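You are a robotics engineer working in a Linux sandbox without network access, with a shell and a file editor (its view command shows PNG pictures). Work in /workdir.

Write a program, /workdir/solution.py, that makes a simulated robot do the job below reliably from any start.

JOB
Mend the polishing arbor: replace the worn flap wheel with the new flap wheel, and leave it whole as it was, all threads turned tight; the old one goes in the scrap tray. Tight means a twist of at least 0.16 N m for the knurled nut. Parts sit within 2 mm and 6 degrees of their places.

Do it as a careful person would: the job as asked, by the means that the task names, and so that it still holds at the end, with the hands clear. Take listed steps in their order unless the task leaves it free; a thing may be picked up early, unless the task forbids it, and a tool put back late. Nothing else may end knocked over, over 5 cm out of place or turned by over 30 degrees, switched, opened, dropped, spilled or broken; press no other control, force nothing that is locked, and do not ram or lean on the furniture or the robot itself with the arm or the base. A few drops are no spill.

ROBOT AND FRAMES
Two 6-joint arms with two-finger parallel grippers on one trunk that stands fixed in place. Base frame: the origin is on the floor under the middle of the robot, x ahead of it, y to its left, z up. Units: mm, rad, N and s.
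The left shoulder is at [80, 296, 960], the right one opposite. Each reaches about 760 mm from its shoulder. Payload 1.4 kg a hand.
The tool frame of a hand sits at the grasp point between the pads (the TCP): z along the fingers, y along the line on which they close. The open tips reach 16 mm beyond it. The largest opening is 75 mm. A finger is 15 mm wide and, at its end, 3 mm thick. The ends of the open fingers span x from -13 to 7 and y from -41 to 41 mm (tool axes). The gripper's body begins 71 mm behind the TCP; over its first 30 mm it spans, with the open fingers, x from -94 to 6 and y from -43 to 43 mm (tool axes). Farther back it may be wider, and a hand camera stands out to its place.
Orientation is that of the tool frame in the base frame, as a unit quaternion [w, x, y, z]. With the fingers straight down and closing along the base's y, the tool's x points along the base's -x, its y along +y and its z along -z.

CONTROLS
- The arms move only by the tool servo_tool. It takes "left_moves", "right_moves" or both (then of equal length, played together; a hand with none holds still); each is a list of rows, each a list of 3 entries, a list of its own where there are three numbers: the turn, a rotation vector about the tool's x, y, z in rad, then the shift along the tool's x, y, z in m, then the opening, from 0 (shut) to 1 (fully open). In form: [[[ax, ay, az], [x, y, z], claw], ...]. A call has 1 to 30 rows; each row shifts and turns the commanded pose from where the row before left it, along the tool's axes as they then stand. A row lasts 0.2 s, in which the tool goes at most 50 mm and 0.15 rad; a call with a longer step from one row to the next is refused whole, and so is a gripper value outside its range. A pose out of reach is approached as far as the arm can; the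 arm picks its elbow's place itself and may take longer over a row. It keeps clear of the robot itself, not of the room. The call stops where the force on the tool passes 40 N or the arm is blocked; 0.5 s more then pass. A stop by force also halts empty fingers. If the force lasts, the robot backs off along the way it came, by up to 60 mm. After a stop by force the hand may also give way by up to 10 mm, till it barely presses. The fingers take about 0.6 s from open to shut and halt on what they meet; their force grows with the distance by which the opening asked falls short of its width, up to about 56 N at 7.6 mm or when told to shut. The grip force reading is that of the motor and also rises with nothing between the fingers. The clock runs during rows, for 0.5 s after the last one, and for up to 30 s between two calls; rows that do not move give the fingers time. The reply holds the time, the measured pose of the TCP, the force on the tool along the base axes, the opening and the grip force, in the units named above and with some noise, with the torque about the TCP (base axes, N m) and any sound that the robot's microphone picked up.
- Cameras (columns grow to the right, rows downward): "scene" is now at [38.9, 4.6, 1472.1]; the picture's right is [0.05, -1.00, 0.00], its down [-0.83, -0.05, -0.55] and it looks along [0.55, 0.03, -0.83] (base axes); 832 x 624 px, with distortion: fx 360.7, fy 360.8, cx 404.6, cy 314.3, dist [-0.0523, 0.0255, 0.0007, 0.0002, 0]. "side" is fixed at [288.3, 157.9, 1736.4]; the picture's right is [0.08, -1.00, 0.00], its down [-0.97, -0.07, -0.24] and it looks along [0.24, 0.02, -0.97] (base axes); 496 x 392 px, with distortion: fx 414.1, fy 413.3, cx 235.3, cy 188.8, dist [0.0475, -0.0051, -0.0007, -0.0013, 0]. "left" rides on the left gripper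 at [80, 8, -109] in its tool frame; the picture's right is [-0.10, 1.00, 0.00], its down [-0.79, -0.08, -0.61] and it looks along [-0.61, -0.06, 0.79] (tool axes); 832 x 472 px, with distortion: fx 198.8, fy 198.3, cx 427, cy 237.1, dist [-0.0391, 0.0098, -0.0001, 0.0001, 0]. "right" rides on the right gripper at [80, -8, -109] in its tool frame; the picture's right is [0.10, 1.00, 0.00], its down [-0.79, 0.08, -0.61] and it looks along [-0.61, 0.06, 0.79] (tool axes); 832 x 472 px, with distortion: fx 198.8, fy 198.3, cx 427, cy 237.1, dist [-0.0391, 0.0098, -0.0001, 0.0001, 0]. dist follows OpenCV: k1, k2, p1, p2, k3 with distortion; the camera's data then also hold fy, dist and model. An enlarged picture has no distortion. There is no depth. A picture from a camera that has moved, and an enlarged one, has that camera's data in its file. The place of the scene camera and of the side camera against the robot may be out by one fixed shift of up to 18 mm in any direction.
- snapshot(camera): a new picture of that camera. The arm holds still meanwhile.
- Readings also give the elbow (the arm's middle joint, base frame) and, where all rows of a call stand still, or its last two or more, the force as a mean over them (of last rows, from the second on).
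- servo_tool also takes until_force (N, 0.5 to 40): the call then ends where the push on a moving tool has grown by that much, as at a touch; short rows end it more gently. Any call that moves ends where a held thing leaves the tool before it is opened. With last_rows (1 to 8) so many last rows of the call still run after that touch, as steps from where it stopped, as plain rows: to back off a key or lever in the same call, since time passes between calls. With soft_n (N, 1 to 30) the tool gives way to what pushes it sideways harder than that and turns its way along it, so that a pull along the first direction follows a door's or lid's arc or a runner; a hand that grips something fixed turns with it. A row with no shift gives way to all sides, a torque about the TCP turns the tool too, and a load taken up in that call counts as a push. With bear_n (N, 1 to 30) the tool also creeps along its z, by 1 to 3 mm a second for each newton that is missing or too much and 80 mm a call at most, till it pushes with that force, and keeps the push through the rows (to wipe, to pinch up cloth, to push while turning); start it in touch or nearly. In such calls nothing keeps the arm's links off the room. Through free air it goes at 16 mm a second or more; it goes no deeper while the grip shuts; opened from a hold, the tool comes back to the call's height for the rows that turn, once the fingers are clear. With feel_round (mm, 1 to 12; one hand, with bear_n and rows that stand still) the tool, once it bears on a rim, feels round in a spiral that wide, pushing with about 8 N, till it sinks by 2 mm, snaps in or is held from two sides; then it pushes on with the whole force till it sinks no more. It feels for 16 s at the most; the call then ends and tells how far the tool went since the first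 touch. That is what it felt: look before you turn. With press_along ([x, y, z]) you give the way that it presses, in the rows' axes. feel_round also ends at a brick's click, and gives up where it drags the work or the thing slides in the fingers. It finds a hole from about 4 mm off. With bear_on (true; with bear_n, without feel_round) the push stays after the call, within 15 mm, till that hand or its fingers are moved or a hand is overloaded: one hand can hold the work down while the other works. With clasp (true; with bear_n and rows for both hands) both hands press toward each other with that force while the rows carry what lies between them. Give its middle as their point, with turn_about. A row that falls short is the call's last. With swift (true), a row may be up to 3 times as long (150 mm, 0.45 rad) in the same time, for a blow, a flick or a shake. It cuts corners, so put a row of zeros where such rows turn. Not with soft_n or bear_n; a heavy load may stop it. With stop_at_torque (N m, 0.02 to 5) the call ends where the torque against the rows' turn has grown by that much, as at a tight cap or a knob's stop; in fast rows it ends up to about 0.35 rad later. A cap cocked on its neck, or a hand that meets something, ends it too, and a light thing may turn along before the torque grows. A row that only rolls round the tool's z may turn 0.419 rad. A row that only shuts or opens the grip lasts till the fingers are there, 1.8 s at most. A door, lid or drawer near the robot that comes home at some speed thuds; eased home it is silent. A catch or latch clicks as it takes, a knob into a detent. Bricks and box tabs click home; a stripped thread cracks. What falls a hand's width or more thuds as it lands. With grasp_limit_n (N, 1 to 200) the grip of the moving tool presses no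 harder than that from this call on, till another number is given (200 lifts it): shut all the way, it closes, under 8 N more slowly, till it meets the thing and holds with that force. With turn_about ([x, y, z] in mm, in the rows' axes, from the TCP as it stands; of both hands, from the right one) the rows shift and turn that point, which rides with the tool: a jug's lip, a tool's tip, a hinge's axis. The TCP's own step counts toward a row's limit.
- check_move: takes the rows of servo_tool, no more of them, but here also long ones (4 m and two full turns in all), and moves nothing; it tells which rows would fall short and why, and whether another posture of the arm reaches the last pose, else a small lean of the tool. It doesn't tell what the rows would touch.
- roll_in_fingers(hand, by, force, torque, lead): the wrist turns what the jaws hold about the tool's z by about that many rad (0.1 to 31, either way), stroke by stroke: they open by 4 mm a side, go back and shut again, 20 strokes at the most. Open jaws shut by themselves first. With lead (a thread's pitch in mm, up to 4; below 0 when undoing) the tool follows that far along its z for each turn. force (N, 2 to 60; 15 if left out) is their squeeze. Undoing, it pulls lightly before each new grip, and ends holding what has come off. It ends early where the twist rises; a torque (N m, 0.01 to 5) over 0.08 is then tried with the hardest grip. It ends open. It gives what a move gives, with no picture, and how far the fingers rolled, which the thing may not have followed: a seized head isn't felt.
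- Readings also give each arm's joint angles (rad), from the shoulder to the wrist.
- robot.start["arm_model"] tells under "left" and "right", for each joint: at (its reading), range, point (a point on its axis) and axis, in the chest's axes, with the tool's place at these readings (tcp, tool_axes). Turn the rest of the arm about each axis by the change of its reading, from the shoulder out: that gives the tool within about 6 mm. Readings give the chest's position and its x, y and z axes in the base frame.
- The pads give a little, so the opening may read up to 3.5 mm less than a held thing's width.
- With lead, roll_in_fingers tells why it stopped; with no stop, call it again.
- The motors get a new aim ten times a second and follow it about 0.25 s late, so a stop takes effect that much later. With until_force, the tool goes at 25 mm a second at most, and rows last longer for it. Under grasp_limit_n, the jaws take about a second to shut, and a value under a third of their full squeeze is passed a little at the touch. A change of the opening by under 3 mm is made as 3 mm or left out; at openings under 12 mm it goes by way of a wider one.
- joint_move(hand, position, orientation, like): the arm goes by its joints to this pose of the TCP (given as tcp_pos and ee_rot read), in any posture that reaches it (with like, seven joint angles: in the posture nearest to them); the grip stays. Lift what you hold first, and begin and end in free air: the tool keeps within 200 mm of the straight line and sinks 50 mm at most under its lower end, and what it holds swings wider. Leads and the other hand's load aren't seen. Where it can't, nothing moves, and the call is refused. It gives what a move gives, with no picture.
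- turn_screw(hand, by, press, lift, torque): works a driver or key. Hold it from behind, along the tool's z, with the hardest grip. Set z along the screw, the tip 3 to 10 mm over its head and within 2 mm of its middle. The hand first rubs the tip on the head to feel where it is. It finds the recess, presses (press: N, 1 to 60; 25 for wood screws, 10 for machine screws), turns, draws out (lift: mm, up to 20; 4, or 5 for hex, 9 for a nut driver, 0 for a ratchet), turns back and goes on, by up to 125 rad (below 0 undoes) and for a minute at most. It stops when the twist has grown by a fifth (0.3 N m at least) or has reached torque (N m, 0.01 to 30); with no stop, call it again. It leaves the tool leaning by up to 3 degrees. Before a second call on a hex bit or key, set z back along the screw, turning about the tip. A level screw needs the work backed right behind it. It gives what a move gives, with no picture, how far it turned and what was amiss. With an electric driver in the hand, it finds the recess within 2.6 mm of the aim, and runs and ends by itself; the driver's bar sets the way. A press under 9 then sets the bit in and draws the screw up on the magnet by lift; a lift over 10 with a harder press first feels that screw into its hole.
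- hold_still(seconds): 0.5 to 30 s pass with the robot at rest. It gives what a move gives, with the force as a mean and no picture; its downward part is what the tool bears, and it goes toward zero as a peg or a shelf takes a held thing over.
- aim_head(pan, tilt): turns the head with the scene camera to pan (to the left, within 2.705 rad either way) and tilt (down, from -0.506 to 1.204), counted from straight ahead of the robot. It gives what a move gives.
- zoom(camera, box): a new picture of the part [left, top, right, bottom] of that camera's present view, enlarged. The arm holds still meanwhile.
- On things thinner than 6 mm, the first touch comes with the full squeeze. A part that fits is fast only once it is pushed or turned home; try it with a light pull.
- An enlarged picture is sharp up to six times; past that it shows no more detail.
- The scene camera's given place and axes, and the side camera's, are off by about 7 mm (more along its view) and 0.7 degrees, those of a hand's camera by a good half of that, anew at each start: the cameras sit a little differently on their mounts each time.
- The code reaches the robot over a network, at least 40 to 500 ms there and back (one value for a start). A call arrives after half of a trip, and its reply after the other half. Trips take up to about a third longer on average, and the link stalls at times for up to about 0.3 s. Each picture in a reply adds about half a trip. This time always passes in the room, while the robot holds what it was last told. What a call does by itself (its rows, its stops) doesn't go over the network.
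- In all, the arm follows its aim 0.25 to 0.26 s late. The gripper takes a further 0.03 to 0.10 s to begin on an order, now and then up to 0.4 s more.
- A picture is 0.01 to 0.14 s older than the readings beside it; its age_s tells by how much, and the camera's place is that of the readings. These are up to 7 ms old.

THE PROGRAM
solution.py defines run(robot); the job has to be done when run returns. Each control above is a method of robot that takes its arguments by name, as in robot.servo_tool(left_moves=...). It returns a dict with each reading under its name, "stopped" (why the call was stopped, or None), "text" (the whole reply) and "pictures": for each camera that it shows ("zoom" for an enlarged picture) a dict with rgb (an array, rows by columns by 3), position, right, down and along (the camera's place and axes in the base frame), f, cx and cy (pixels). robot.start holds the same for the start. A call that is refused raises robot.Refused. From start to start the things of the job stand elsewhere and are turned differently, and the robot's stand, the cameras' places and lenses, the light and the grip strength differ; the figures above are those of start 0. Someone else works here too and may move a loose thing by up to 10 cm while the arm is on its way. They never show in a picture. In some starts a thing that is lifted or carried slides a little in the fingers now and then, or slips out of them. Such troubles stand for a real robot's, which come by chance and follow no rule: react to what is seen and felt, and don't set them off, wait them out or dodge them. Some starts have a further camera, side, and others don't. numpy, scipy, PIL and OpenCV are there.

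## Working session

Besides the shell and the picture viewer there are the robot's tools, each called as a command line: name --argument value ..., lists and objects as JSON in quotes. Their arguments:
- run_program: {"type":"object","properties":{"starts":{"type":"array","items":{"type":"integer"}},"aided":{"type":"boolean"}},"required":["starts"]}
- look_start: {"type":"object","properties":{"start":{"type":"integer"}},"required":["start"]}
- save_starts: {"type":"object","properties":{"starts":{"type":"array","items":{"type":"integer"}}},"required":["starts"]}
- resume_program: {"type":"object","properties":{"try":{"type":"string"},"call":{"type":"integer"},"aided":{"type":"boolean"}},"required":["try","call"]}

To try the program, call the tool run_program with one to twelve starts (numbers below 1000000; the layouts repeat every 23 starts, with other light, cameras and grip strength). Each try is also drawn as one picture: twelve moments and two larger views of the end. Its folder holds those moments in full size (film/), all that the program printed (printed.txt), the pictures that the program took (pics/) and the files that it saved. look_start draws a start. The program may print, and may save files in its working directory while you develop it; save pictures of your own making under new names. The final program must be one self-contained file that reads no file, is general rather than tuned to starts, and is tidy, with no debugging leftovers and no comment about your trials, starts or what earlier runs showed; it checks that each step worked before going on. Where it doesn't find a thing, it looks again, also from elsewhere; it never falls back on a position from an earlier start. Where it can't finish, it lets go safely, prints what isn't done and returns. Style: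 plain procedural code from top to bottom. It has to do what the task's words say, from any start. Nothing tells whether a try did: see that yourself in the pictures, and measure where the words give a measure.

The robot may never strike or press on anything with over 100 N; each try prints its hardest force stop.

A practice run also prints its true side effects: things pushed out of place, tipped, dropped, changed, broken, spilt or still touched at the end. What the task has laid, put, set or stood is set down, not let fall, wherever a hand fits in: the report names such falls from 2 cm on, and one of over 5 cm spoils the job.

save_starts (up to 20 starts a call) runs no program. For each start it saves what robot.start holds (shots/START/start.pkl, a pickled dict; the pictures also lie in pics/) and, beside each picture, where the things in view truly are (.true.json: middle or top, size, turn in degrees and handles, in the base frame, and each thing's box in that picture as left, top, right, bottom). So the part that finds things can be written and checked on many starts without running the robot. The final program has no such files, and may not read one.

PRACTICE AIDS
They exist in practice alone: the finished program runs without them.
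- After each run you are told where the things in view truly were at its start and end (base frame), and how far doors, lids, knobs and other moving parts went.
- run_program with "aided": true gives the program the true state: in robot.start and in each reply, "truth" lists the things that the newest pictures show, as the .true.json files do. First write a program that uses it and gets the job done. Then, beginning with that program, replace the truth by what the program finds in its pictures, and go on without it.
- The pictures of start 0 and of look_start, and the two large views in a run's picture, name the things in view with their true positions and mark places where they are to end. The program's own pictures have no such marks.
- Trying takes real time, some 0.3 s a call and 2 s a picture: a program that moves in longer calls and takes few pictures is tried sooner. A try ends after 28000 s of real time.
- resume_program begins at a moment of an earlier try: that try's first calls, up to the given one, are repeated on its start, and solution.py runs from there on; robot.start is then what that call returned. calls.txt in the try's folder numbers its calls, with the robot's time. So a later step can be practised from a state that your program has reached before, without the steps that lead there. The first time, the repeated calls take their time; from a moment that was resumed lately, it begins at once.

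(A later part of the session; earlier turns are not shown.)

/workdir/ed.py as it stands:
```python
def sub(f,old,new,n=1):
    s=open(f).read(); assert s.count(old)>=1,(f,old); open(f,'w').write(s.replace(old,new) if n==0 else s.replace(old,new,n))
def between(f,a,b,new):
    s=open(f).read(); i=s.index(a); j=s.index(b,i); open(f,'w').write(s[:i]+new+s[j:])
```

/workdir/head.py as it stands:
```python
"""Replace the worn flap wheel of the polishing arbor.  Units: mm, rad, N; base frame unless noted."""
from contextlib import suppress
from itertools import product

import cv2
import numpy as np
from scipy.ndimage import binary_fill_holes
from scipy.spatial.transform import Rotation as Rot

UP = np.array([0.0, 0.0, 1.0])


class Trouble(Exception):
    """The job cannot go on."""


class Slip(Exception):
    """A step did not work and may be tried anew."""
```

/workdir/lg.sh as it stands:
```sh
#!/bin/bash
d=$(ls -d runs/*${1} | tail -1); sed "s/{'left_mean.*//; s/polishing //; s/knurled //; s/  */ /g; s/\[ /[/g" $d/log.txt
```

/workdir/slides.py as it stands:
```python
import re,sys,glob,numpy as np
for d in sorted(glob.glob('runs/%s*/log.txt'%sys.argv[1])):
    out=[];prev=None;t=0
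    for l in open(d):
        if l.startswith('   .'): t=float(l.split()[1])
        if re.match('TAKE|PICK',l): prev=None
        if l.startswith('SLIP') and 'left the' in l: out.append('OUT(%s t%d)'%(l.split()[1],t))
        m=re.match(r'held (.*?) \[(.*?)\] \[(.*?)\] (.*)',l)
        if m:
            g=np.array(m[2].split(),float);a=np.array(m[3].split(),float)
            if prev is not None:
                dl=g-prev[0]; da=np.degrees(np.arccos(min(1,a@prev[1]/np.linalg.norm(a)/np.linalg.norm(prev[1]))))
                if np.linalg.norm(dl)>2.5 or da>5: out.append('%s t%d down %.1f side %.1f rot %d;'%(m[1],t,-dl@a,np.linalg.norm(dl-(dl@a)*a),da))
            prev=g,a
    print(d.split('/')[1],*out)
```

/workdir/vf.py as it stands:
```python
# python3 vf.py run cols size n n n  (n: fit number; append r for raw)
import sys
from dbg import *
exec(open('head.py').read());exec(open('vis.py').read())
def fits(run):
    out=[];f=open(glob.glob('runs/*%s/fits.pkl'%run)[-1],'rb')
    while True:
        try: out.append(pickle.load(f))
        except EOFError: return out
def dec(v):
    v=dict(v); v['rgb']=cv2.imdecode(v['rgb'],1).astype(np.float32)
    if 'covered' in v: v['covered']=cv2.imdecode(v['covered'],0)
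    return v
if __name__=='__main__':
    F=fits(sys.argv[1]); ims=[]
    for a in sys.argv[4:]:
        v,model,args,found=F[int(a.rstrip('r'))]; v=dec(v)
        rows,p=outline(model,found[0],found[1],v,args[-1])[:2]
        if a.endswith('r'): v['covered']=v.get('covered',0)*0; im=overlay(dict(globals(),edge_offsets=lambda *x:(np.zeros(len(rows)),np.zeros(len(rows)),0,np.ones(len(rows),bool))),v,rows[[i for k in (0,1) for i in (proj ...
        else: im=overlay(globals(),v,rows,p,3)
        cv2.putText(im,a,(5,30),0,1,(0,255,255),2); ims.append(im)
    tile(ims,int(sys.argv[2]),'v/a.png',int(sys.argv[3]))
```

run_program --starts '[14,15,16,17,18,19,20,21,22,33,34,26]' --aided true

```text
start 14: the program ran to its end; ended at 885 s after 428 calls; force stops 0; side effects: none; picture: runs/022_start14/film.png
truly, at the start (base frame, mm): polishing arbor middle [372.0, 151.0, 804.0], turned -73.0 degrees; new flap wheel middle [556.0, 475.0, 755.0], turned -12.0 degrees; fleece wheel middle [372.0, 151.0, 832.0], turned -73.0 degrees; arbor flange middle [372.0, 151.0, 847.0], turned -73.0 degrees; knurled nut middle [372.0, 151.0, 861.0], turned -73.0 degrees; worn flap wheel middle [372.0, 151.0, 807.0], turned -73.0 degrees; scrap tray top [435.0, -160.0, 744.0], turned -90.0 degrees; scrap tray middle [435.0, -160.0, 757.0], turned -90.0 degrees; polishing compound bar middle [375.0, 530.0, 750.0], turned -79.0 degrees; small flap wheel middle [455.0, -310.0, 750.0], turned -103.0 degrees
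truly, at the end (base frame, mm): polishing arbor middle [373.0, 152.0, 804.0], turned -75.0 degrees; new flap wheel middle [373.0, 152.0, 807.0], turned -60.0 degrees; fleece wheel middle [373.0, 152.0, 832.0], turned -74.0 degrees; arbor flange middle [373.0, 152.0, 847.0], turned -76.0 degrees; knurled nut middle [373.0, 152.0, 861.0], turned 57.0 degrees; worn flap wheel middle [442.0, -160.0, 759.0], turned -91.0 degrees; scrap tray top [435.0, -160.0, 744.0], turned -90.0 degrees; polishing compound bar middle [375.0, 530.0, 750.0], turned -79.0 degrees; small flap wheel middle [455.0, -310.0, 750.0], turned -103.0 degrees

start 15: the program ran to its end; ended at 973 s after 450 calls; force stops 0; side effects: none; picture: runs/022_start15/film.png
truly, at the start (base frame, mm): polishing arbor middle [449.0, 169.0, 804.0], turned -161.0 degrees; new flap wheel middle [555.0, 316.0, 755.0], turned 120.0 degrees; fleece wheel middle [449.0, 169.0, 832.0], turned -161.0 degrees; arbor flange middle [449.0, 169.0, 847.0], turned -161.0 degrees; knurled nut middle [449.0, 169.0, 861.0], turned -161.0 degrees; worn flap wheel middle [449.0, 169.0, 807.0], turned -161.0 degrees; scrap tray top [535.0, -210.0, 744.0], turned -90.0 degrees; polishing compound bar middle [475.0, 480.0, 750.0], turned -79.0 degrees; scrap tray middle [535.0, -210.0, 757.0], turned -90.0 degrees
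truly, at the end (base frame, mm): polishing arbor middle [448.0, 171.0, 804.0], turned -165.0 degrees; new flap wheel middle [448.0, 171.0, 807.0], turned 93.0 degrees; fleece wheel middle [448.0, 171.0, 832.0], turned -168.0 degrees; arbor flange middle [448.0, 171.0, 847.0], turned -164.0 degrees; knurled nut middle [448.0, 171.0, 861.0], turned -59.0 degrees; worn flap wheel middle [539.0, -212.0, 759.0], turned 176.0 degrees; scrap tray top [535.0, -210.0, 744.0], turned -90.0 degrees; polishing compound bar middle [475.0, 480.0, 750.0], turned -79.0 degrees

start 16: the program ran to its end; ended at 840 s after 448 calls; force stops 0; side effects: none; picture: runs/022_start16/film.png
truly, at the start (base frame, mm): polishing arbor middle [427.0, 203.0, 804.0], turned -51.0 degrees; new flap wheel middle [357.0, 375.0, 755.0], turned -53.0 degrees; fleece wheel middle [427.0, 203.0, 832.0], turned -51.0 degrees; arbor flange middle [427.0, 203.0, 847.0], turned -51.0 degrees; knurled nut middle [427.0, 203.0, 861.0], turned -51.0 degrees; worn flap wheel middle [427.0, 203.0, 807.0], turned -51.0 degrees; scrap tray top [435.0, -160.0, 744.0], turned -90.0 degrees; scrap tray middle [435.0, -160.0, 757.0], turned -90.0 degrees; polishing compound bar middle [375.0, 530.0, 750.0], turned -79.0 degrees; small flap wheel middle [455.0, -310.0, 750.0], turned -103.0 degrees; leaflet middle [656.0, 252.0, 873.0], turned -84.0 degrees
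truly, at the end (base frame, mm): polishing arbor middle [427.0, 204.0, 804.0], turned -56.0 degrees; new flap wheel middle [427.0, 205.0, 807.0], turned -97.0 degrees; fleece wheel middle [426.0, 204.0, 832.0], turned -55.0 degrees; arbor flange middle [426.0, 205.0, 847.0], turned -54.0 degrees; knurled nut middle [427.0, 204.0, 861.0], turned 68.0 degrees; worn flap wheel middle [460.0, -159.0, 759.0], turned -150.0 degrees; scrap tray top [435.0, -160.0, 744.0], turned -90.0 degrees; polishing compound bar middle [375.0, 530.0, 750.0], turned -79.0 degrees; small flap wheel middle [455.0, -310.0, 750.0], turned -103.0 degrees

start 17: the program ran to its end; ended at 785 s after 438 calls; force stops 0; side effects: none; picture: runs/022_start17/film.png
truly, at the start (base frame, mm): polishing arbor middle [496.0, 192.0, 804.0], turned -54.0 degrees; new flap wheel middle [387.0, 276.0, 755.0], turned -43.0 degrees; fleece wheel middle [496.0, 192.0, 832.0], turned -54.0 degrees; arbor flange middle [496.0, 192.0, 847.0], turned -54.0 degrees; knurled nut middle [496.0, 192.0, 861.0], turned -54.0 degrees; worn flap wheel middle [496.0, 192.0, 807.0], turned -54.0 degrees; scrap tray top [435.0, -260.0, 744.0], turned -90.0 degrees; polishing compound bar middle [375.0, 430.0, 750.0], turned -79.0 degrees; scrap tray middle [435.0, -260.0, 757.0], turned -90.0 degrees; leaflet middle [704.0, 168.0, 873.0], turned -82.0 degrees
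truly, at the end (base frame, mm): polishing arbor middle [494.0, 194.0, 804.0], turned -57.0 degrees; new flap wheel middle [494.0, 194.0, 807.0], turned -59.0 degrees; fleece wheel middle [494.0, 194.0, 832.0], turned -58.0 degrees; arbor flange middle [494.0, 194.0, 847.0], turned -56.0 degrees; knurled nut middle [494.0, 194.0, 861.0], turned 66.0 degrees; worn flap wheel middle [440.0, -261.0, 759.0], turned -90.0 degrees; scrap tray top [435.0, -260.0, 744.0], turned -90.0 degrees; polishing compound bar middle [375.0, 430.0, 750.0], turned -79.0 degrees; small flap wheel middle [455.0, -410.0, 750.0], turned -103.0 degrees; scrap tray middle [435.0, -260.0, 757.0], turned -90.0 degrees

start 18: the program ran to its end; ended at 866 s after 426 calls; force stops 0; side effects: none; picture: runs/022_start18/film.png
truly, at the start (base frame, mm): polishing arbor middle [393.0, 178.0, 804.0], turned -91.0 degrees; new flap wheel middle [454.0, 401.0, 755.0], turned 26.0 degrees; fleece wheel middle [393.0, 178.0, 832.0], turned -91.0 degrees; arbor flange middle [393.0, 178.0, 847.0], turned -91.0 degrees; knurled nut middle [393.0, 178.0, 861.0], turned -91.0 degrees; worn flap wheel middle [393.0, 178.0, 807.0], turned -91.0 degrees; scrap tray top [398.0, 18.0, 744.0], turned 24.0 degrees; scrap tray middle [398.0, 18.0, 757.0], turned 24.0 degrees; polishing compound bar middle [375.0, 480.0, 750.0], turned -79.0 degrees
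truly, at the end (base frame, mm): polishing arbor middle [389.0, 184.0, 804.0], turned -119.0 degrees; new flap wheel middle [389.0, 183.0, 807.0], turned -35.0 degrees; fleece wheel middle [389.0, 183.0, 832.0], turned -119.0 degrees; arbor flange middle [389.0, 183.0, 847.0], turned -119.0 degrees; knurled nut middle [389.0, 184.0, 861.0], turned 125.0 degrees; worn flap wheel middle [400.0, 15.0, 759.0], turned -103.0 degrees; scrap tray top [398.0, 18.0, 744.0], turned 24.0 degrees; polishing compound bar middle [375.0, 480.0, 750.0], turned -79.0 degrees; small flap wheel middle [455.0, -360.0, 750.0], turned -103.0 degrees

start 19: the program ran to its end; ended at 1483 s after 1014 calls; force stops 0; side effects: none; picture: runs/022_start19/film.png
truly, at the start (base frame, mm): polishing arbor middle [488.0, 42.0, 804.0], turned -114.0 degrees; new flap wheel middle [460.0, 219.0, 755.0], turned -6.0 degrees; fleece wheel middle [488.0, 42.0, 832.0], turned -114.0 degrees; arbor flange middle [488.0, 42.0, 847.0], turned -114.0 degrees; knurled nut middle [488.0, 42.0, 861.0], turned -114.0 degrees; worn flap wheel middle [488.0, 42.0, 807.0], turned -114.0 degrees; scrap tray top [485.0, -260.0, 744.0], turned -90.0 degrees; scrap tray middle [485.0, -260.0, 757.0], turned -90.0 degrees; polishing compound bar middle [425.0, 430.0, 750.0], turned -79.0 degrees
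truly, at the end (base frame, mm): polishing arbor middle [493.0, 46.0, 804.0], turned -109.0 degrees; new flap wheel middle [493.0, 46.0, 807.0], turned -50.0 degrees; fleece wheel middle [493.0, 46.0, 832.0], turned -116.0 degrees; arbor flange middle [493.0, 46.0, 847.0], turned -116.0 degrees; knurled nut middle [493.0, 46.0, 861.0], turned 84.0 degrees; worn flap wheel middle [493.0, -259.0, 759.0], turned -140.0 degrees; scrap tray top [485.0, -260.0, 744.0], turned -90.0 degrees; polishing compound bar middle [425.0, 430.0, 750.0], turned -79.0 degrees; small flap wheel middle [505.0, -410.0, 750.0], turned -103.0 degrees; scrap tray middle [485.0, -260.0, 757.0], turned -90.0 degrees
Stopped: the nut does not get to the arbor. Not done: nut to the arbor.

start 20: the program ran to its end; ended at 843 s after 462 calls; force stops 0; side effects: none; picture: runs/022_start20/film.png
truly, at the start (base frame, mm): polishing arbor middle [483.0, 41.0, 804.0], turned -60.0 degrees; new flap wheel middle [574.0, 139.0, 755.0], turned 94.0 degrees; fleece wheel middle [483.0, 41.0, 832.0], turned -60.0 degrees; arbor flange middle [483.0, 41.0, 847.0], turned -60.0 degrees; knurled nut middle [483.0, 41.0, 861.0], turned -60.0 degrees; worn flap wheel middle [483.0, 41.0, 807.0], turned -60.0 degrees; scrap tray top [435.0, -310.0, 744.0], turned -90.0 degrees; scrap tray middle [435.0, -310.0, 757.0], turned -90.0 degrees; polishing compound bar middle [375.0, 380.0, 750.0], turned -79.0 degrees; small flap wheel middle [455.0, -460.0, 750.0], turned -103.0 degrees
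truly, at the end (base frame, mm): polishing arbor middle [482.0, 43.0, 804.0], turned -58.0 degrees; new flap wheel middle [482.0, 43.0, 807.0], turned 77.0 degrees; fleece wheel middle [482.0, 43.0, 832.0], turned -59.0 degrees; arbor flange middle [482.0, 43.0, 847.0], turned -59.0 degrees; knurled nut middle [482.0, 43.0, 861.0], turned -180.0 degrees; worn flap wheel middle [433.0, -310.0, 759.0], turned -149.0 degrees; scrap tray top [435.0, -310.0, 744.0], turned -90.0 degrees; polishing compound bar middle [375.0, 380.0, 750.0], turned -79.0 degrees; small flap wheel middle [455.0, -460.0, 750.0], turned -103.0 degrees; scrap tray middle [435.0, -310.0, 757.0], turned -90.0 degrees

start 21: the program ran to its end; ended at 847 s after 454 calls; force stops 0; side effects: none; picture: runs/022_start21/film.png
truly, at the start (base frame, mm): polishing arbor middle [503.0, 47.0, 804.0], turned -37.0 degrees; new flap wheel middle [597.0, 277.0, 755.0], turned 174.0 degrees; fleece wheel middle [503.0, 47.0, 832.0], turned -37.0 degrees; arbor flange middle [503.0, 47.0, 847.0], turned -37.0 degrees; knurled nut middle [503.0, 47.0, 861.0], turned -37.0 degrees; worn flap wheel middle [503.0, 47.0, 807.0], turned -37.0 degrees; scrap tray top [535.0, -310.0, 744.0], turned -90.0 degrees; polishing compound bar middle [475.0, 380.0, 750.0], turned -79.0 degrees; scrap tray middle [535.0, -310.0, 757.0], turned -90.0 degrees
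truly, at the end (base frame, mm): polishing arbor middle [503.0, 48.0, 804.0], turned -38.0 degrees; new flap wheel middle [503.0, 48.0, 807.0], turned 142.0 degrees; fleece wheel middle [502.0, 47.0, 832.0], turned -37.0 degrees; arbor flange middle [502.0, 47.0, 847.0], turned -37.0 degrees; knurled nut middle [503.0, 48.0, 861.0], turned -165.0 degrees; worn flap wheel middle [539.0, -309.0, 759.0], turned -112.0 degrees; scrap tray top [535.0, -310.0, 744.0], turned -90.0 degrees; polishing compound bar middle [475.0, 380.0, 750.0], turned -79.0 degrees; small flap wheel middle [555.0, -460.0, 750.0], turned -103.0 degrees

start 22: the program ran to its end; ended at 930 s after 469 calls; force stops 0; side effects: none; picture: runs/022_start22/film.png
truly, at the start (base frame, mm): polishing arbor middle [405.0, 185.0, 804.0], turned -53.0 degrees; new flap wheel middle [515.0, -71.0, 755.0], turned -69.0 degrees; fleece wheel middle [405.0, 185.0, 832.0], turned -53.0 degrees; arbor flange middle [405.0, 185.0, 847.0], turned -53.0 degrees; knurled nut middle [405.0, 185.0, 861.0], turned -53.0 degrees; worn flap wheel middle [405.0, 185.0, 807.0], turned -53.0 degrees; scrap tray top [435.0, -360.0, 744.0], turned -90.0 degrees; polishing compound bar middle [375.0, 330.0, 750.0], turned -79.0 degrees; scrap tray middle [435.0, -360.0, 757.0], turned -90.0 degrees
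truly, at the end (base frame, mm): polishing arbor middle [407.0, 186.0, 804.0], turned -59.0 degrees; new flap wheel middle [407.0, 186.0, 807.0], turned -55.0 degrees; fleece wheel middle [408.0, 186.0, 832.0], turned -60.0 degrees; arbor flange middle [408.0, 186.0, 847.0], turned -60.0 degrees; knurled nut middle [407.0, 186.0, 861.0], turned 71.0 degrees; worn flap wheel middle [434.0, -360.0, 759.0], turned -140.0 degrees; scrap tray top [435.0, -360.0, 744.0], turned -90.0 degrees; polishing compound bar middle [375.0, 330.0, 750.0], turned -79.0 degrees; small flap wheel middle [455.0, -510.0, 750.0], turned -103.0 degrees; scrap tray middle [435.0, -360.0, 757.0], turned -90.0 degrees

start 33: the program ran to its end; ended at 955 s after 452 calls; force stops 0; side effects: none; picture: runs/022_start33/film.png
truly, at the start (base frame, mm): polishing arbor middle [462.0, 48.0, 804.0], turned 172.0 degrees; new flap wheel middle [598.0, 79.0, 755.0], turned 179.0 degrees; fleece wheel middle [462.0, 48.0, 832.0], turned 172.0 degrees; arbor flange middle [462.0, 48.0, 847.0], turned 172.0 degrees; knurled nut middle [462.0, 48.0, 861.0], turned 172.0 degrees; worn flap wheel middle [462.0, 48.0, 807.0], turned 172.0 degrees; scrap tray top [300.0, -244.0, 744.0], turned -135.0 degrees; scrap tray middle [300.0, -244.0, 757.0], turned -135.0 degrees; small flap wheel middle [209.0, -364.0, 750.0], turned -148.0 degrees; leaflet middle [685.0, -178.0, 873.0], turned -131.0 degrees
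truly, at the end (base frame, mm): polishing arbor middle [463.0, 51.0, 804.0], turned 163.0 degrees; new flap wheel middle [463.0, 50.0, 807.0], turned 158.0 degrees; fleece wheel middle [463.0, 51.0, 832.0], turned 163.0 degrees; arbor flange middle [463.0, 51.0, 847.0], turned 163.0 degrees; knurled nut middle [463.0, 51.0, 861.0], turned -70.0 degrees; worn flap wheel middle [297.0, -246.0, 759.0], turned -139.0 degrees; scrap tray top [301.0, -244.0, 744.0], turned -135.0 degrees; small flap wheel middle [209.0, -364.0, 750.0], turned -148.0 degrees; scrap tray middle [301.0, -244.0, 757.0], turned -135.0 degrees

start 34: the program ran to its end; ended at 790 s after 433 calls; force stops 0; side effects: none; picture: runs/022_start34/film.png
truly, at the start (base frame, mm): polishing arbor middle [393.0, 124.0, 804.0], turned -127.0 degrees; new flap wheel middle [429.0, 236.0, 755.0], turned 165.0 degrees; fleece wheel middle [393.0, 124.0, 832.0], turned -127.0 degrees; arbor flange middle [393.0, 124.0, 847.0], turned -127.0 degrees; knurled nut middle [393.0, 124.0, 861.0], turned -127.0 degrees; worn flap wheel middle [393.0, 124.0, 807.0], turned -127.0 degrees; scrap tray top [435.0, -260.0, 744.0], turned -90.0 degrees; polishing compound bar middle [375.0, 430.0, 750.0], turned -79.0 degrees; scrap tray middle [435.0, -260.0, 757.0], turned -90.0 degrees
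truly, at the end (base frame, mm): polishing arbor middle [390.0, 127.0, 804.0], turned -130.0 degrees; new flap wheel middle [390.0, 127.0, 807.0], turned 140.0 degrees; fleece wheel middle [390.0, 127.0, 832.0], turned -130.0 degrees; arbor flange middle [390.0, 127.0, 847.0], turned -130.0 degrees; knurled nut middle [390.0, 127.0, 861.0], turned -12.0 degrees; worn flap wheel middle [440.0, -263.0, 759.0], turned -143.0 degrees; scrap tray top [435.0, -260.0, 744.0], turned -90.0 degrees; polishing compound bar middle [375.0, 430.0, 750.0], turned -79.0 degrees; small flap wheel middle [455.0, -410.0, 750.0], turned -103.0 degrees; scrap tray middle [435.0, -260.0, 757.0], turned -90.0 degrees

start 26: the program ran to its end; ended at 840 s after 462 calls; force stops 0; side effects: none; picture: runs/022_start26/film.png
truly, at the start (base frame, mm): polishing arbor middle [411.0, 62.0, 804.0], turned -125.0 degrees; new flap wheel middle [550.0, 21.0, 755.0], turned -49.0 degrees; fleece wheel middle [411.0, 62.0, 832.0], turned -125.0 degrees; arbor flange middle [411.0, 62.0, 847.0], turned -125.0 degrees; knurled nut middle [411.0, 62.0, 861.0], turned -125.0 degrees; worn flap wheel middle [411.0, 62.0, 807.0], turned -125.0 degrees; scrap tray top [476.0, -125.0, 744.0], turned -46.0 degrees; scrap tray middle [476.0, -125.0, 757.0], turned -46.0 degrees; small flap wheel middle [138.0, -364.0, 750.0], turned -148.0 degrees; leaflet middle [626.0, -306.0, 873.0], turned -139.0 degrees
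truly, at the end (base frame, mm): polishing arbor middle [415.0, 65.0, 804.0], turned -124.0 degrees; new flap wheel middle [414.0, 66.0, 807.0], turned -40.0 degrees; fleece wheel middle [415.0, 66.0, 832.0], turned -123.0 degrees; arbor flange middle [414.0, 66.0, 847.0], turned -123.0 degrees; knurled nut middle [415.0, 65.0, 861.0], turned -17.0 degrees; worn flap wheel middle [478.0, -119.0, 759.0], turned 101.0 degrees; scrap tray top [476.0, -125.0, 744.0], turned -46.0 degrees; small flap wheel middle [138.0, -364.0, 750.0], turned -148.0 degrees
```

```bash
cd /workdir; cat > rs.sh <<'E'
#!/bin/bash
for d in runs/$1_start*; do s=${d##*/}; echo "== $s $(head -c 300 $d/printed.txt)"; ./lg.sh $s | grep "SLIP\|TROUBLE\|DONE" | sed 's/stopped in row/row/; s/; the commanded.*one//' | cut -c1-130; ./lg.sh $s | grep "^twist" | tail -6 | awk '{printf "%s ", $2} END {print "dragged", $3}'; done
E
chmod +x rs.sh; ./rs.sh 022; python3 slides.py 022
```

```text
== 022_start14 
DONE t 877.9
0.25 0.23 0.28 0.22 0.28 0.35 dragged 0.486
== 022_start15 
DONE t 964.6
0.23 0.23 0.21 0.26 0.35 0.32 dragged 0.628
== 022_start16 
SLIP worn wheel the worn wheel does not lie as it seemed t 377.4
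DONE t 834.7
0.05 0.24 0.18 0.22 0.34 0.29 dragged 0.529
== 022_start17 
DONE t 781.3
0.28 0.22 0.32 0.2 0.29 0.3 dragged 0.776
== 022_start18 
DONE t 860.1
0.24 0.23 0.32 0.25 0.42 0.36 dragged 0.927
== 022_start19 Stopped: the nut does not get to the arbor. Not done: nut to the arbor.
SLIP new wheel a thing is not where it was t 402.5
SLIP nut row 4 (left hand): the held thing left the tool t 592.8
SLIP nut the fingers missed the nut t 695.5
SLIP nut the fingers missed the nut t 755.5
SLIP nut the fingers missed the nut t 815.5
SLIP nut the fingers missed the nut t 895.5
SLIP nut the fingers missed the nut t 947.8
SLIP nut the fingers missed the nut t 1004.9
SLIP nut the fingers missed the nut t 1136.2
SLIP nut the fingers missed the nut t 1192.8
SLIP nut the fingers missed the nut t 1251.2
SLIP nut the fingers missed the nut t 1306.1
SLIP nut the fingers missed the nut t 1375.2
SLIP nut the fingers missed the nut t 1418.4
SLIP nut the fingers missed the nut t 1472.1
TROUBLE the nut does not get to the arbor t 1472.1
dragged 
== 022_start20 
SLIP flange row 1 (left hand): the held thing left the tool t 303.0
DONE t 839.5
0.21 0.26 0.28 0.25 0.3 0.28 dragged 0.648
== 022_start21 
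DONE t 843.6
0.16 0.22 0.17 0.26 0.32 0.33 dragged 0.626
== 022_start22 
SLIP worn wheel a thing is not where it was t 404.5
DONE t 924.3
0.235 0.235 0.265 0.265 0.345 0.345 dragged 0.593
== 022_start26 
DONE t 835.6
0.16 0.19 0.27 0.27 0.32 0.32 dragged 0.502
== 022_start33 
DONE t 947.9
0.25 0.18 0.29 0.13 0.34 0.4 dragged 0.763
== 022_start34 
DONE t 786.8
0.235 0.295 0.215 0.255 0.305 0.285 dragged 0.799
022_start14 worn wheel t421 down 5.3 side 8.4 rot 4; flange t538 down 2.9 side 5.0 rot 1;
022_start15 worn wheel t429 down 1.3 side 2.6 rot 1; flange t596 down 3.1 side 5.1 rot 1;
022_start16 flange t538 down 3.0 side 5.3 rot 1;
022_start17 worn wheel t336 down 7.3 side 2.7 rot 8; worn wheel t340 down 5.4 side 0.9 rot 6; worn wheel t370 down 1.3 side 2.9 rot 1;
022_start18
022_start19 worn wheel t348 down 4.2 side 6.1 rot 6; worn wheel t352 down -3.7 side 6.7 rot 6; flange t536 down 2.4 side 4.6 rot 1; OUT(nut t592)
022_start20 OUT(flange t303) worn wheel t403 down 1.4 side 3.1 rot 0; flange t526 down 3.6 side 5.9 rot 1;
022_start21 flange t515 down 3.2 side 5.6 rot 1;
022_start22 worn wheel t438 down 1.1 side 2.4 rot 0; flange t584 down 3.0 side 4.8 rot 1;
022_start26 new wheel t407 down 2.8 side 1.0 rot 0; new wheel t424 down 1.7 side 3.2 rot 2; new wheel t426 down 4.6 side 3.8 rot 4;
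022_start33
022_start34 worn wheel t387 down 1.6 side 2.5 rot 5;
```

```bash
cd /workdir && ./lg.sh 022_start19 | grep -v "^ fit#\|^spot" | sed -n '/^SCREW/,/^SLIP/p' | head -62 | cut -c1-150
```

```text
SCREW t 657.7
 . 659.0 l [482.2 41.4 917.4] lag [-2.4 1.9 -10.8] [0.6 1.1 -0.1] w 74.8 F [-0.7 0.6 -2.9] M [-0.06 -0.04 0.03] 
 . 660.5 l [457.2 57.1 929.8] lag [0.5 -1.6 -3. ] [0.9 0.5 0.1] w 74.8 F [4.4 -2.6 1.7] M [0.09 0.01 -0.02] 
sight [0. 6. 0.] 0.347
arbor [485.25 42.99 745.54] skew [3.07 1.24 0.01]
nut rise 6.906 off [0.07 -0.3 -0.16] 0.325
 . 663.6 l [489.3 45.4 912.6] lag [1.3 -0.9 3.7] [0. -0.9 0.4] w 74.8 F [-4.5 1.6 -1.6] M [0.01 -0.07 0.06] 
sight [3. 6. 0.] 0.304
arbor [486.35 44.78 744.72] skew [2.32 0.52 0.02]
nut rise 7.032 off [-0.25 -0.3 -0.25] 0.282
 . 666.8 l [483.2 45.1 910.1] lag [-0. 1. -4.6] [0.6 0.7 -0.3] w 74.8 F [7.8 -3.9 1.4] M [0.01 0.12 -0.06] 
sight [-3. -3. 0.] 0.336
arbor [484.56 40.76 746.47] skew [2.94 1.42 0.01]
nut rise 7.053 off [0.17 -0.3 -0.24] 0.282
 . 670.0 l [482.3 36.3 912.7] lag [-0. 0.5 3. ] [-0.6 -0.1 -0.1] w 74.8 F [-7.9 7.6 -2.2] M [-0.1 0. -0.07] 
sight [0. 0. 0.] 0.317
arbor [484.9 39.29 744.2 ] skew [2.79 2.16 -0.01]
nut rise 7.298 off [0.24 0.15 -0.22] 0.333
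 . 671.8 l [480.6 36.9 890.1] lag [-1.6 2.3 -5.7] [0.1 1. 0.1] w 74.8 F [7.6 -5.2 1.7] M [-0.02 0.08 -0.01] 
 left [0.94 0.54 -3. ] [0.08 -0.36 -0.16] sag [-1.52 1.57 -5.06]
 . 674.7 l [482.7 36.1 893.5] lag [-0.4 0.2 1.3] [-0.1 -0. -0.1] w 74.8 F [-5.1 3.4 -0.8] M [-0.05 -0.06 0. ] 
 left [-1.16 1.34 -6.4 ] [0.06 -0. 0.08] sag [-0.71 0.63 -2.26]
 . 677.7 l [482.3 36.8 889.6] lag [0.1 -0. 0.2] [0.1 0. -0.1] w 74.8 F [-1.4 0.6 -1.3] M [-0.06 -0.03 -0.03] 
 left [-0.76 0.64 -2.5 ] [-0.05 -0.03 0.06] sag [-0.17 0.18 -0.51]
 . 680.5 l [480.2 37.4 885.7] lag [-1.5 0.1 -1.9] [0.2 0.4 -0. ] w 74.8 F [0. -1. -1.3] M [-0.03 0.02 -0.02] 
 left [1.34 0.04 1.4 ] [-0.18 -0.43 0.01] sag [-1.11 0.15 -1.49]
 . 685.3 l [486.8 51.8 883.5] lag [10.9 -8.3 25.1] [-2.6 -4.2 0.4] w 28.8 F [-8. 1.7 3.7] M [0.04 -0.14 0.16] 
 truth nut [487, 45, 861] y53 t180; arbor [487, 45, 804] y-108 t0;
 . 690.3 l [482.5 36.9 888.4] lag [0.3 1.1 3.2] [-0.5 -0.2 -0.3] w 46.7 F [-8. 6.1 -0.9] M [-0.05 -0.04 -0.06] 
arbor [485.82 38.67 744.32] skew [2.55 1.77 -0.01]
nut rise 5.151 off [-0.68 0.26 0.29] 0.256
 left [-0.04 -0.08 -1.19] [0.28 0.35 0.21] sag [-1.11 0.15 -1.49]
 . 695.5 l [478.6 42. 888.3] lag [1.4 -17.4 29.7] [-4.4 -2.2 -0.3] w 0.0 F [-8.9 1.6 5.6] M [0. -0.03 0.06] 
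 truth nut [488, 46, 861] y48 t180; arbor [488, 45, 804] y-108 t0;
SLIP nut the fingers missed the nut t 695.5
SCREW t 703.8
 . 719.2 l [231. 469.8 1042.7] lag [0.2 -0.3 0.1] [0.2 -0.1 -0.1] w 75.0 F [-0.7 -0.9 0.9] M [0. 0.03 -0.01] 
 . 723.8 l [454.5 59. 917.3] lag [-3.5 4.6 0.5] [0.2 -0. 0.9] w 75.0 F [-4.2 3.1 -1.4] M [0.06 -0.01 0.03] 
sight [-3. 6. 0.] 0.379
arbor [486.13 41.88 744.78] skew [2.96 1.11 0.01]
nut rise 5.87 off [-0.13 0.07 0.1 ] 0.316
 . 727.0 l [486.7 47.2 905.6] lag [-0.7 0.4 2.6] [0.2 -0.5 0.3] w 75.0 F [-8.6 3.5 -1.4] M [0.02 -0.02 0.05] 
sight [0. 9. 0.] 0.321
arbor [487.37 45.78 744.54] skew [2.15 0.43 0.02]
nut rise 14.071 off [-0.31 -2.78 -1.84] 0.288
 . 730.2 l [482.1 48.2 903.6] lag [-0.7 1.5 -5.8] [0.2 1.1 -0.5] w 75.0 F [5. -2.4 1.6] M [0.03 0.07 -0.05] 
sight [0. -3. 0.] 0.335
arbor [486.26 41.54 746.08] skew [2.79 1.37 0.01]
nut rise 6.486 off [0. -0.01 -0.01] 0.321
 . 733.4 l [481.3 38.5 906.6] lag [-1.2 0.3 2.3] [-0.3 -0.2 -0.3] w 75.0 F [-5.6 5.5 -1.4] M [-0.04 -0.03 -0.06] 
sight [0. 0. 0.] 0.314
arbor [486.92 39.17 743.99] skew [2.62 2.06 -0.01]
nut rise 6.787 off [0.13 0.06 -0.1 ] 0.282
 . 735.0 l [481. 36.8 885.8] lag [-0. -0.5 8.6] [-0.7 -0.3 -0.1] w 75.0 F [1.3 0.7 1.6] M [-0.02 0.1 -0.06] 
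 left [2.56 0.53 1.09] [-0. -0.34 0.06] sag [0. 0. 0.]
 . 737.8 l [481.3 39. 885.4] lag [-2.3 1.7 -1.5] [0.2 0.5 -0.1] w 75.0 F [-3.8 3. -2.4] M [-0.02 -0.03 -0.02] 
 left [2.26 -1.67 1.49] [-0.22 -0.51 0.11] sag [-1.58 1.17 -1.04]
 . 740.6 l [484.9 37. 886.6] lag [-0.2 0.8 -1.3] [0. -0.1 -0.2] w 75.0 F [2.4 -1. 1.1] M [0.02 0.05 0.03] 
 left [-1.34 0.33 0.29] [-0.03 0.14 0.2 ] sag [-0.65 0.94 -1.24]
 . 745.4 l [488. 50.3 884.9] lag [11.4 -9.9 26.9] [-2.9 -4.1 0.2] w 28.8 F [-6.3 2.4 4.5] M [0.07 -0.12 0.11] 
 truth nut [489, 46, 861] y-68 t179; arbor [488, 45, 804] y-108 t0;
 . 750.4 l [482.9 35.8 888.5] lag [-0.8 0.9 3.7] [-0.4 -0. -0.3] w 46.7 F [-8. 5.5 -1.4] M [-0.06 -0.03 -0.06] 
```

```bash
cd /workdir && ./lg.sh 022_start18 | awk '/^ \./{t=$2} /^TAKE|^PUT ON|^SCREW|^TIGHT/{print} /arbor \[.*y/{match($0,/arbor \[[^]]*\] y-?[0-9]+/); s=substr($0,RSTART,RLENGTH); sub(/.*\] /,"",s); if(s!=p) printf "%s:%s ",t,s; p=s}' | cut -c1-400; ./lg.sh 022_start18 | grep -B2 "^twist" | grep -v "^--" | tail -39 | paste - - - | sed 's/lag.*w 28//; s/truth//' | cut -c1-200
```

```text
41.9:y-85 88.4:y-84 TAKE nut t 267.4
TAKE flange t 298.7
TAKE fleece wheel t 327.2
TAKE worn wheel t 355.7
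PUT ON new wheel t 404.3
PUT ON fleece wheel t 455.9
PUT ON flange t 502.5
PUT ON nut t 558.6
SCREW t 583.5
828.4:y-85 829.6:y-86 830.7:y-89 831.9:y-90 842.7:y-93 843.8:y-97 845.0:y-101 846.1:y-103 847.3:y-107 848.5:y-110 849.8:y-113 850.9:y-115 852.1:y-118 TIGHT t 854.5
 . 828.4 l [385.7 186.7 872.7] lag [40.2 -22.8 40.5] [-4.7 -9.9 0.9] w 29.0 F [-1.9 -0.8 17.5] M [-0.08 -0.26 0.35] 	  nut [392, 179, 861] y160 t0; arbor [392, 179, 804] y-85 t0;	twist 0.27 0.22
 . 829.6 l [385.8 187.7 872.4] lag [38.1 -21.9 40. ] [-4.4 -9.6 1. ] w 29.0 F [-2.9 -0.8 15.7] M [-0.05 -0.24 0.36] 	  nut [392, 179, 861] y157 t0; arbor [392, 179, 804] y-86 t0;	twist 0.28 0.27
 . 830.7 l [386.5 189.1 872.3] lag [36.6 -20.5 39.7] [-4.5 -9.3 0.8] w 29.0 F [-2.4 -1.2 16.3] M [-0.1 -0.34 0.35] 	  nut [392, 180, 861] y154 t0; arbor [392, 180, 804] y-89 t0;	twist 0.27 0.32
 . 831.9 l [386.5 188.9 872.5] lag [34.6 -20.6 38.2] [-4.5 -8.9 1.5] w 29.0 F [-2.1 -1.5 16.1] M [-0.01 -0.05 0.31] 	  nut [391, 180, 861] y153 t0; arbor [391, 180, 804] y-90 t0;	twist 0.23 0.37
 . 842.7 l [383.4 175. 872.8] .8 F [1.2 -3.8 17.9] M [0.45 0.21 0.29] 	  nut [390, 180, 861] y151 t0; arbor [390, 180, 804] y-93 t0;	twist 0.21 0.439
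 . 843.8 l [382.2 175.8 872.7] .8 F [0.7 -2.5 18.9] M [0.22 -0.12 0.32] 	  nut [389, 180, 861] y147 t0; arbor [389, 180, 804] y-97 t0;	twist 0.24 0.517
 . 845.0 l [380.8 176.5 872.8] .8 F [2.3 -4.3 18.2] M [0.36 0.17 0.34] 	  nut [388, 180, 861] y143 t0; arbor [388, 180, 804] y-101 t0;	twist 0.26 0.581
 . 846.1 l [380. 177.3 872.8] .8 F [1.4 -2.3 17.6] M [0.19 -0.2 0.32] 	  nut [388, 181, 861] y140 t0; arbor [388, 181, 804] y-103 t0;	twist 0.24 0.635
 . 847.3 l [379.5 178.4 872.8] .8 F [0.1 -1.7 17.5] M [0.19 0.04 0.31] 	  nut [388, 182, 861] y137 t0; arbor [388, 182, 804] y-107 t0;	twist 0.23 0.699
 . 848.5 l [379.7 179.4 872.8] .8 F [-0.9 -2.6 18.1] M [0.14 -0.14 0.4 ] 	  nut [388, 182, 861] y133 t0; arbor [388, 182, 804] y-110 t0;	twist 0.32 0.768
 . 849.8 l [376.6 181.6 868.2] .8 F [2.2 -2.5 23.5] M [0.14 -0.17 0.33] 	  nut [388, 183, 861] y131 t0; arbor [388, 183, 804] y-113 t0;	twist 0.25 0.818
 . 850.9 l [376.7 182.4 869.4] .8 F [2.9 -3.2 23.7] M [0.03 -0.08 0.5 ] 	  nut [388, 184, 861] y128 t0; arbor [388, 184, 804] y-115 t0;	twist 0.42 0.877
 . 852.1 l [376.5 182.2 870.3] .8 F [1. -1.9 22.1] M [0.1 -0.09 0.44] 	  nut [389, 184, 861] y126 t0; arbor [389, 184, 804] y-118 t0;	twist 0.36 0.927
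```

```bash
cd /workdir && ./lg.sh 022_start19 | sed -n '/^PICK left nut/,/^SCREW/p' | grep -v "^spot\|^ left\|^ fit#.*740\. *\] ->" | sed 's/ w \(.*\) F.*/ w \1/' | cut -c1-130 | awk 'NR<34 || /truth|^miss|^down|^held|rise/'; ./lg.sh 022_start20 | grep -v "^ fit\|^ left" | grep -B12 -A1 "^SLIP" | sed 's/ w \(.*\) F.*/ w \1/' | cut -c1-130;  ./lg.sh 022_start20 | grep "truth flange" | tail -1
```

```text
PICK left nut (np.float64(-0.8132969471224045), 0.44) t 569.3
 . 570.5 l [487.6 40.2 918.8] lag [1.1 0.5 -11.1] [0.7 1.3 -0.1] w 75.0
 . 573.1 l [369.1 -28.6 821.9] lag [2.1 -1.8 6.5] [-0.6 -0. -0. ] w 75.0
sight [-3. -3. 0.] 0.627
 fit#355 [366.64 -31.06 747.73] -> [366.62 -31.06 747.74] [1.15 0.05] 0.851
 . 574.7 l [366.1 -29.7 795.8] lag [4.8 -1.7 6.4] [-0.1 -0.7 0.1] w 75.0
sight [-3. 3. 0.] 0.62
 fit#356 [365.11 -27.99 747.71] -> [366.93 -32.3 747.37] [-0.06 -0.01] 0.83
 fit#357 [366.93 -32.3 747.37] -> [366.93 -32.3 747.38] [-0.06 -0.01] 0.821
 truth nut [372, -27, 748] y107 t0;
 . 576.4 l [364.7 -31.6 774. ] lag [3.9 -3.7 7.3] [-0.5 -0.4 -0.2] w 75.0
 . 579.4 l [365.4 -31.5 773.3] lag [-0.4 -0.4 -1.9] [0.1 0.4 -0. ] w 75.0
 . 582.5 l [364.5 -29.9 770.2] lag [-0.5 -0.2 -2.2] [0. 0.5 -0. ] w 75.0
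 . 585.3 l [365.2 -29.2 769.2] lag [0.4 0.2 -1.2] [0.2 0.3 0.3] w 75.0
 . 588.1 l [365.3 -31.4 768.5] lag [1.1 -1.8 -0.7] [-0. 0.1 0.2] w 75.0
 . 589.3 l [365.2 -31.5 768.5] lag [1. -1.9 -0.7] [-0. 0.1 0.2] w 28.8
 fit#358 [366.37 -32.79 747.38] -> [366.57 -33. 747.82] [0.16 -0.13] 0.918
 fit#359 [366.57 -33. 747.82] -> [366.57 -33.01 747.82] [0.18 -0.11] 0.929
held nut [6.95 -0. 19.59] [-0.43 -0. -0.9 ] 0.929
 . 591.1 l [362.9 -28.1 815.8] lag [-4.5 5.4 -14.7] [1.4 1.3 0.1] w 28.8
 truth nut [369, -24, 795] y107 t1;
PUT ON nut t 591.1
 fit#360 [363.65 -29.39 795.07] -> [363.97 -29.72 794.77] [1.85 -0.58] 0.964
 fit#361 [363.97 -29.72 794.77] -> [363.98 -29.73 794.76] [1.84 -0.57] 0.964
held nut [6.64 0. 20.06] [-0.43 -0. -0.9 ] 0.964
 . 592.8 l [364. -28.4 918.1] lag [-116.9 -75.3 11.9] [0.4 0.6 -15.3] w 0.0
SLIP nut stopped in row 4 (left hand): the held thing left the tool; the commanded pose is now the measured one t 592.8
 truth nut [298, -59, 748] y123 t180; arbor [487, 45, 804] y-108 t0;
 . 594.0 l [364.3 -27.8 917.5] lag [0.3 0.6 -0.6] [0. 0. 0.] w 74.8
 . 595.0 l [363.7 -25.9 950. ] lag [-1.4 2.7 -11.3] [0.8 0.8 0.1] w 74.8
 . 598.4 l [231.6 474.2 1037.7] lag [1.9 2. -2.2] [0.1 -0.4 -0. ] w 74.8
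 . 599.2 l [231.8 474.7 1037.2] lag [0.2 0.5 -0.5] [-0.1 0.2 -0. ] w 74.8
tray [500. -280. 740. 0.] -> [490. -264. 740. 158.] 0.809 1.0
 truth nut [298, -59, 748] y123 t180;
held nut [3.6 0.01 18.46] [-0.42 -0. -0.91] 0.962
 truth nut [296, -59, 800] y123 t179;
held nut [3.37 -0. 18.8 ] [-0.42 0. -0.91] 0.962
held nut [3.29 -0.08 18.87] [-0.42 0.01 -0.91] 0.924
miss [-1.28 1.55 130.88] [1.04 -0.83]
 truth nut [486, 46, 878] y173 t179; arbor [487, 45, 804] y-108 t0;
held nut [3.44 -0.11 18.67] [-0.42 0.01 -0.91] 0.949
miss [0.1 -0.09 130.45] [1.04 -0.61]
 truth nut [487, 45, 878] y173 t179; arbor [487, 45, 804] y-108 t0;
held nut [4.14 -0.17 17.78] [-0.43 0.01 -0.9 ] 0.925
down [-1.64 0.6 121.19] [1.32 -0.56]
 truth nut [487, 45, 868] y173 t179; arbor [487, 45, 804] y-108 t0;
 truth nut [487, 45, 868] y173 t179; arbor [487, 45, 804] y-108 t0;
nut rise 7.713 off [0.37 -0.44 -0.46] 0.263
 truth nut [487, 45, 861] y173 t180; arbor [487, 45, 804] y-108 t0;
 . 291.9 l [477.2 43.5 862.1] lag [-1.9 1.6 -5.4] [0.4 0.7 0. ] w 75.0
 . 294.7 l [480.9 41.7 867. ] lag [0.8 0.5 -1.2] [0. 0. 0.2] w 75.0
 . 296.2 l [480.4 40.8 867. ] lag [0.3 -0.4 -1.2] [-0.1 0.2 0.1] w 38.9
held flange [7.47 -0.11 19.8 ] [-0.42 -0. -0.91] 0.888
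 . 297.6 l [479.7 40.7 875.8] lag [-2.9 2. -12.4] [0.8 1.4 0. ] w 38.9
 truth flange [482, 44, 856] y-54 t1; arbor [483, 44, 804] y-54 t0;
 . 299.2 l [478.5 42.2 903.1] lag [-4.1 2. -15.2] [0.9 1.9 0.1] w 38.9
 truth flange [481, 45, 883] y-54 t1; arbor [483, 44, 804] y-54 t0;
held flange [7.72 -0.13 19.47] [-0.42 -0. -0.91] 0.888
 . 302.0 l [421.4 162.1 811.1] lag [-1.3 -0.4 3.6] [0.2 0. 0.1] w 39.1
held flange [7.72 -0.13 19.47] [-0.42 -0. -0.91] 0.349
 . 303.0 l [424. 161.3 811.1] lag [2.2 -1.5 43.3] [0. -0.5 0.1] w 0.0
SLIP flange stopped in row 1 (left hand): the held thing left the tool; the commanded pose is now the measured one t 303.0
 truth flange [421, 164, 745] y-45 t0; arbor [483, 44, 804] y-54 t0;
 truth flange [483, 43, 847] y-55 t0; arbor [482, 43, 804] y-54 t0;
```

```bash
cd /workdir && ./lg.sh 022_start19 | sed -n '/^SLIP nut stopped/,/^SCREW/p' | grep "fit#" | tail -32 | head -14 | cut -c1-100
```

```text
 fit#362 [488. 44. 740.] -> [484.73 41.78 741.72] [-0. 0.] 0.674
 fit#363 [300. -64. 740.] -> [296.2 -62.62 744.23] [-0. 0.] 0.991
 fit#364 [700. -252. 740.] -> [708.37 -251.35 745.81] [0. 0.] 0.058
 fit#365 [252. -540. 740.] -> [250.33 -557.68 719.82] [-0. -0.] 0.08
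 fit#366 [240. 264. 740.] -> [243.97 269.64 718.83] [0. -0.] 0.045
 fit#367 [240. 624. 740.] -> [239.15 633.14 723.6 ] [-0. 0.] 0.08
 fit#368 [500. -264. 740.] -> [503.04 -267.21 732.46] [0. -0.] 0.616
 fit#369 [288.76 -68.98 740. ] -> [289.22 -64.15 748.38] [1.66 -0.17] 0.857
 fit#370 [289.22 -64.15 748.38] -> [289.2 -64.12 748.41] [1.79 -0.17] 0.848
 fit#371 [291.33 -58.32 748.21] -> [290.94 -64.08 747.67] [-0.01 0.02] 0.809
 fit#372 [290.94 -64.08 747.67] -> [290.94 -64.08 747.68] [-0.01 0.02] 0.809
 fit#373 [289.77 -64.25 747.67] -> [289.81 -64.46 748.04] [0.02 -0.15] 0.962
 fit#374 [289.81 -64.46 748.04] -> [289.81 -64.46 748.04] [0.02 -0.16] 0.962
 fit#375 [290.28 -64.01 800.79] -> [290.32 -64.35 800.58] [2.13 -0.54] 0.962
```

```bash
cd /workdir && python3 vf.py 022_start19 4 420 357r 372r 361r 375r; ls runs/022_start19/pics | wc -l
```

```text
1076
```

View /workdir/v/a.png

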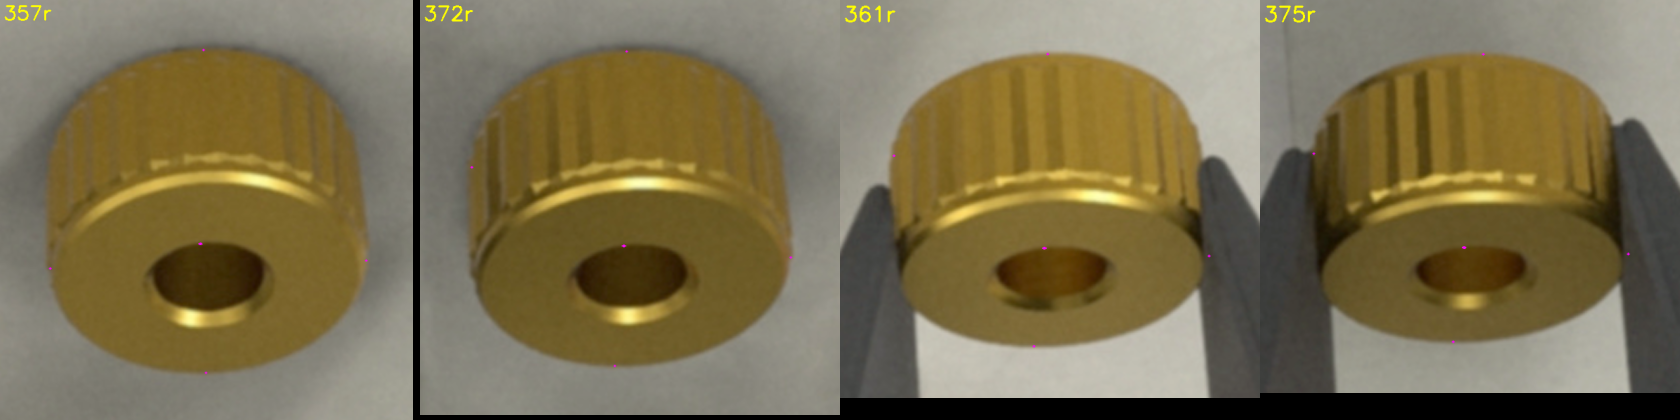

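```bash
cd /workdir
cat > depth.py <<'E'
import re,sys,glob,numpy as np,collections
D=collections.defaultdict(list)
for d in sorted(sum([glob.glob('runs/%s*/log.txt'%a) for a in sys.argv[1:]],[])):
    n=9
    for l in open(d):
        m=re.match(r'(TAKE|PICK \w+) ',l)
        if m: mode=m[1]; n=0
        m=re.match(r'held (.*?) \[(.*?)\] \[(.*?)\] (.*)',l)
        if m:
            n+=1
            if n==2:
                g=np.array(m[2].split(),float);a=np.array(m[3].split(),float); p=np.array([7,0,15.])-g
                D[mode,m[1]].append((p@a,p@np.cross(a,[0,1,0])))
for k,v in sorted(D.items()): v=np.array(v); print(k,len(v),'height',v[:,0].mean().round(1),v[:,0].min().round(1),v[:,0].max().round(1),'side',v[:,1].mean().round(1),v[:,1].min().round(1),v[:,1].max().round(1))
E
python3 depth.py 019 022; ./lg.sh 022_start21 | sed -n '/^PICK left flange/,/^PUT ON/p' | grep "fit#" | cut -c1-100
```

```text
('PICK left', 'flange') 21 height 2.5 -0.1 6.4 side 5.6 2.6 8.6
('PICK left', 'fleece wheel') 20 height 4.6 2.6 5.7 side 4.7 2.6 6.1
('PICK left', 'new wheel') 20 height 7.0 5.5 8.7 side 3.6 0.3 6.7
('PICK left', 'nut') 21 height 4.1 1.9 5.5 side 5.1 2.5 7.2
('PICK right', 'worn wheel') 18 height 7.3 4.4 12.4 side 6.3 3.5 10.3
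('TAKE', 'flange') 20 height 1.0 -0.6 4.4 side 3.9 1.2 5.3
('TAKE', 'fleece wheel') 20 height 3.2 1.3 4.4 side 4.4 2.5 5.7
('TAKE', 'nut') 20 height 1.9 -0.1 3.8 side 3.4 1.8 5.4
('TAKE', 'worn wheel') 20 height 7.3 5.0 13.9 side 5.1 2.2 9.6
 fit#254 [416.38 -84.68 747.69] -> [413.26 -81.04 751.08] [1.3 0.1] 0.711
 fit#255 [413.26 -81.04 751.08] -> [413.09 -80.93 751.27] [1.58 0.18] 0.688
 fit#256 [412.19 -74.69 751.33] -> [414.51 -79.48 751.1 ] [0.63 1.11] 0.594
 fit#257 [414.51 -79.48 751.1 ] -> [414.42 -79.56 751.16] [0.87 1.58] 0.594
 fit#258 [414.28 -79.13 751.17] -> [413.63 -77.89 751.59] [-0.47 -1.21] 0.857
 fit#259 [413.63 -77.89 751.59] -> [413.56 -77.74 751.67] [-0.55 -1.4 ] 0.869
```

```bash
cd /workdir && python3 vf.py 022_start21 4 420 255 257 259 261
```

```text
(no output)
```

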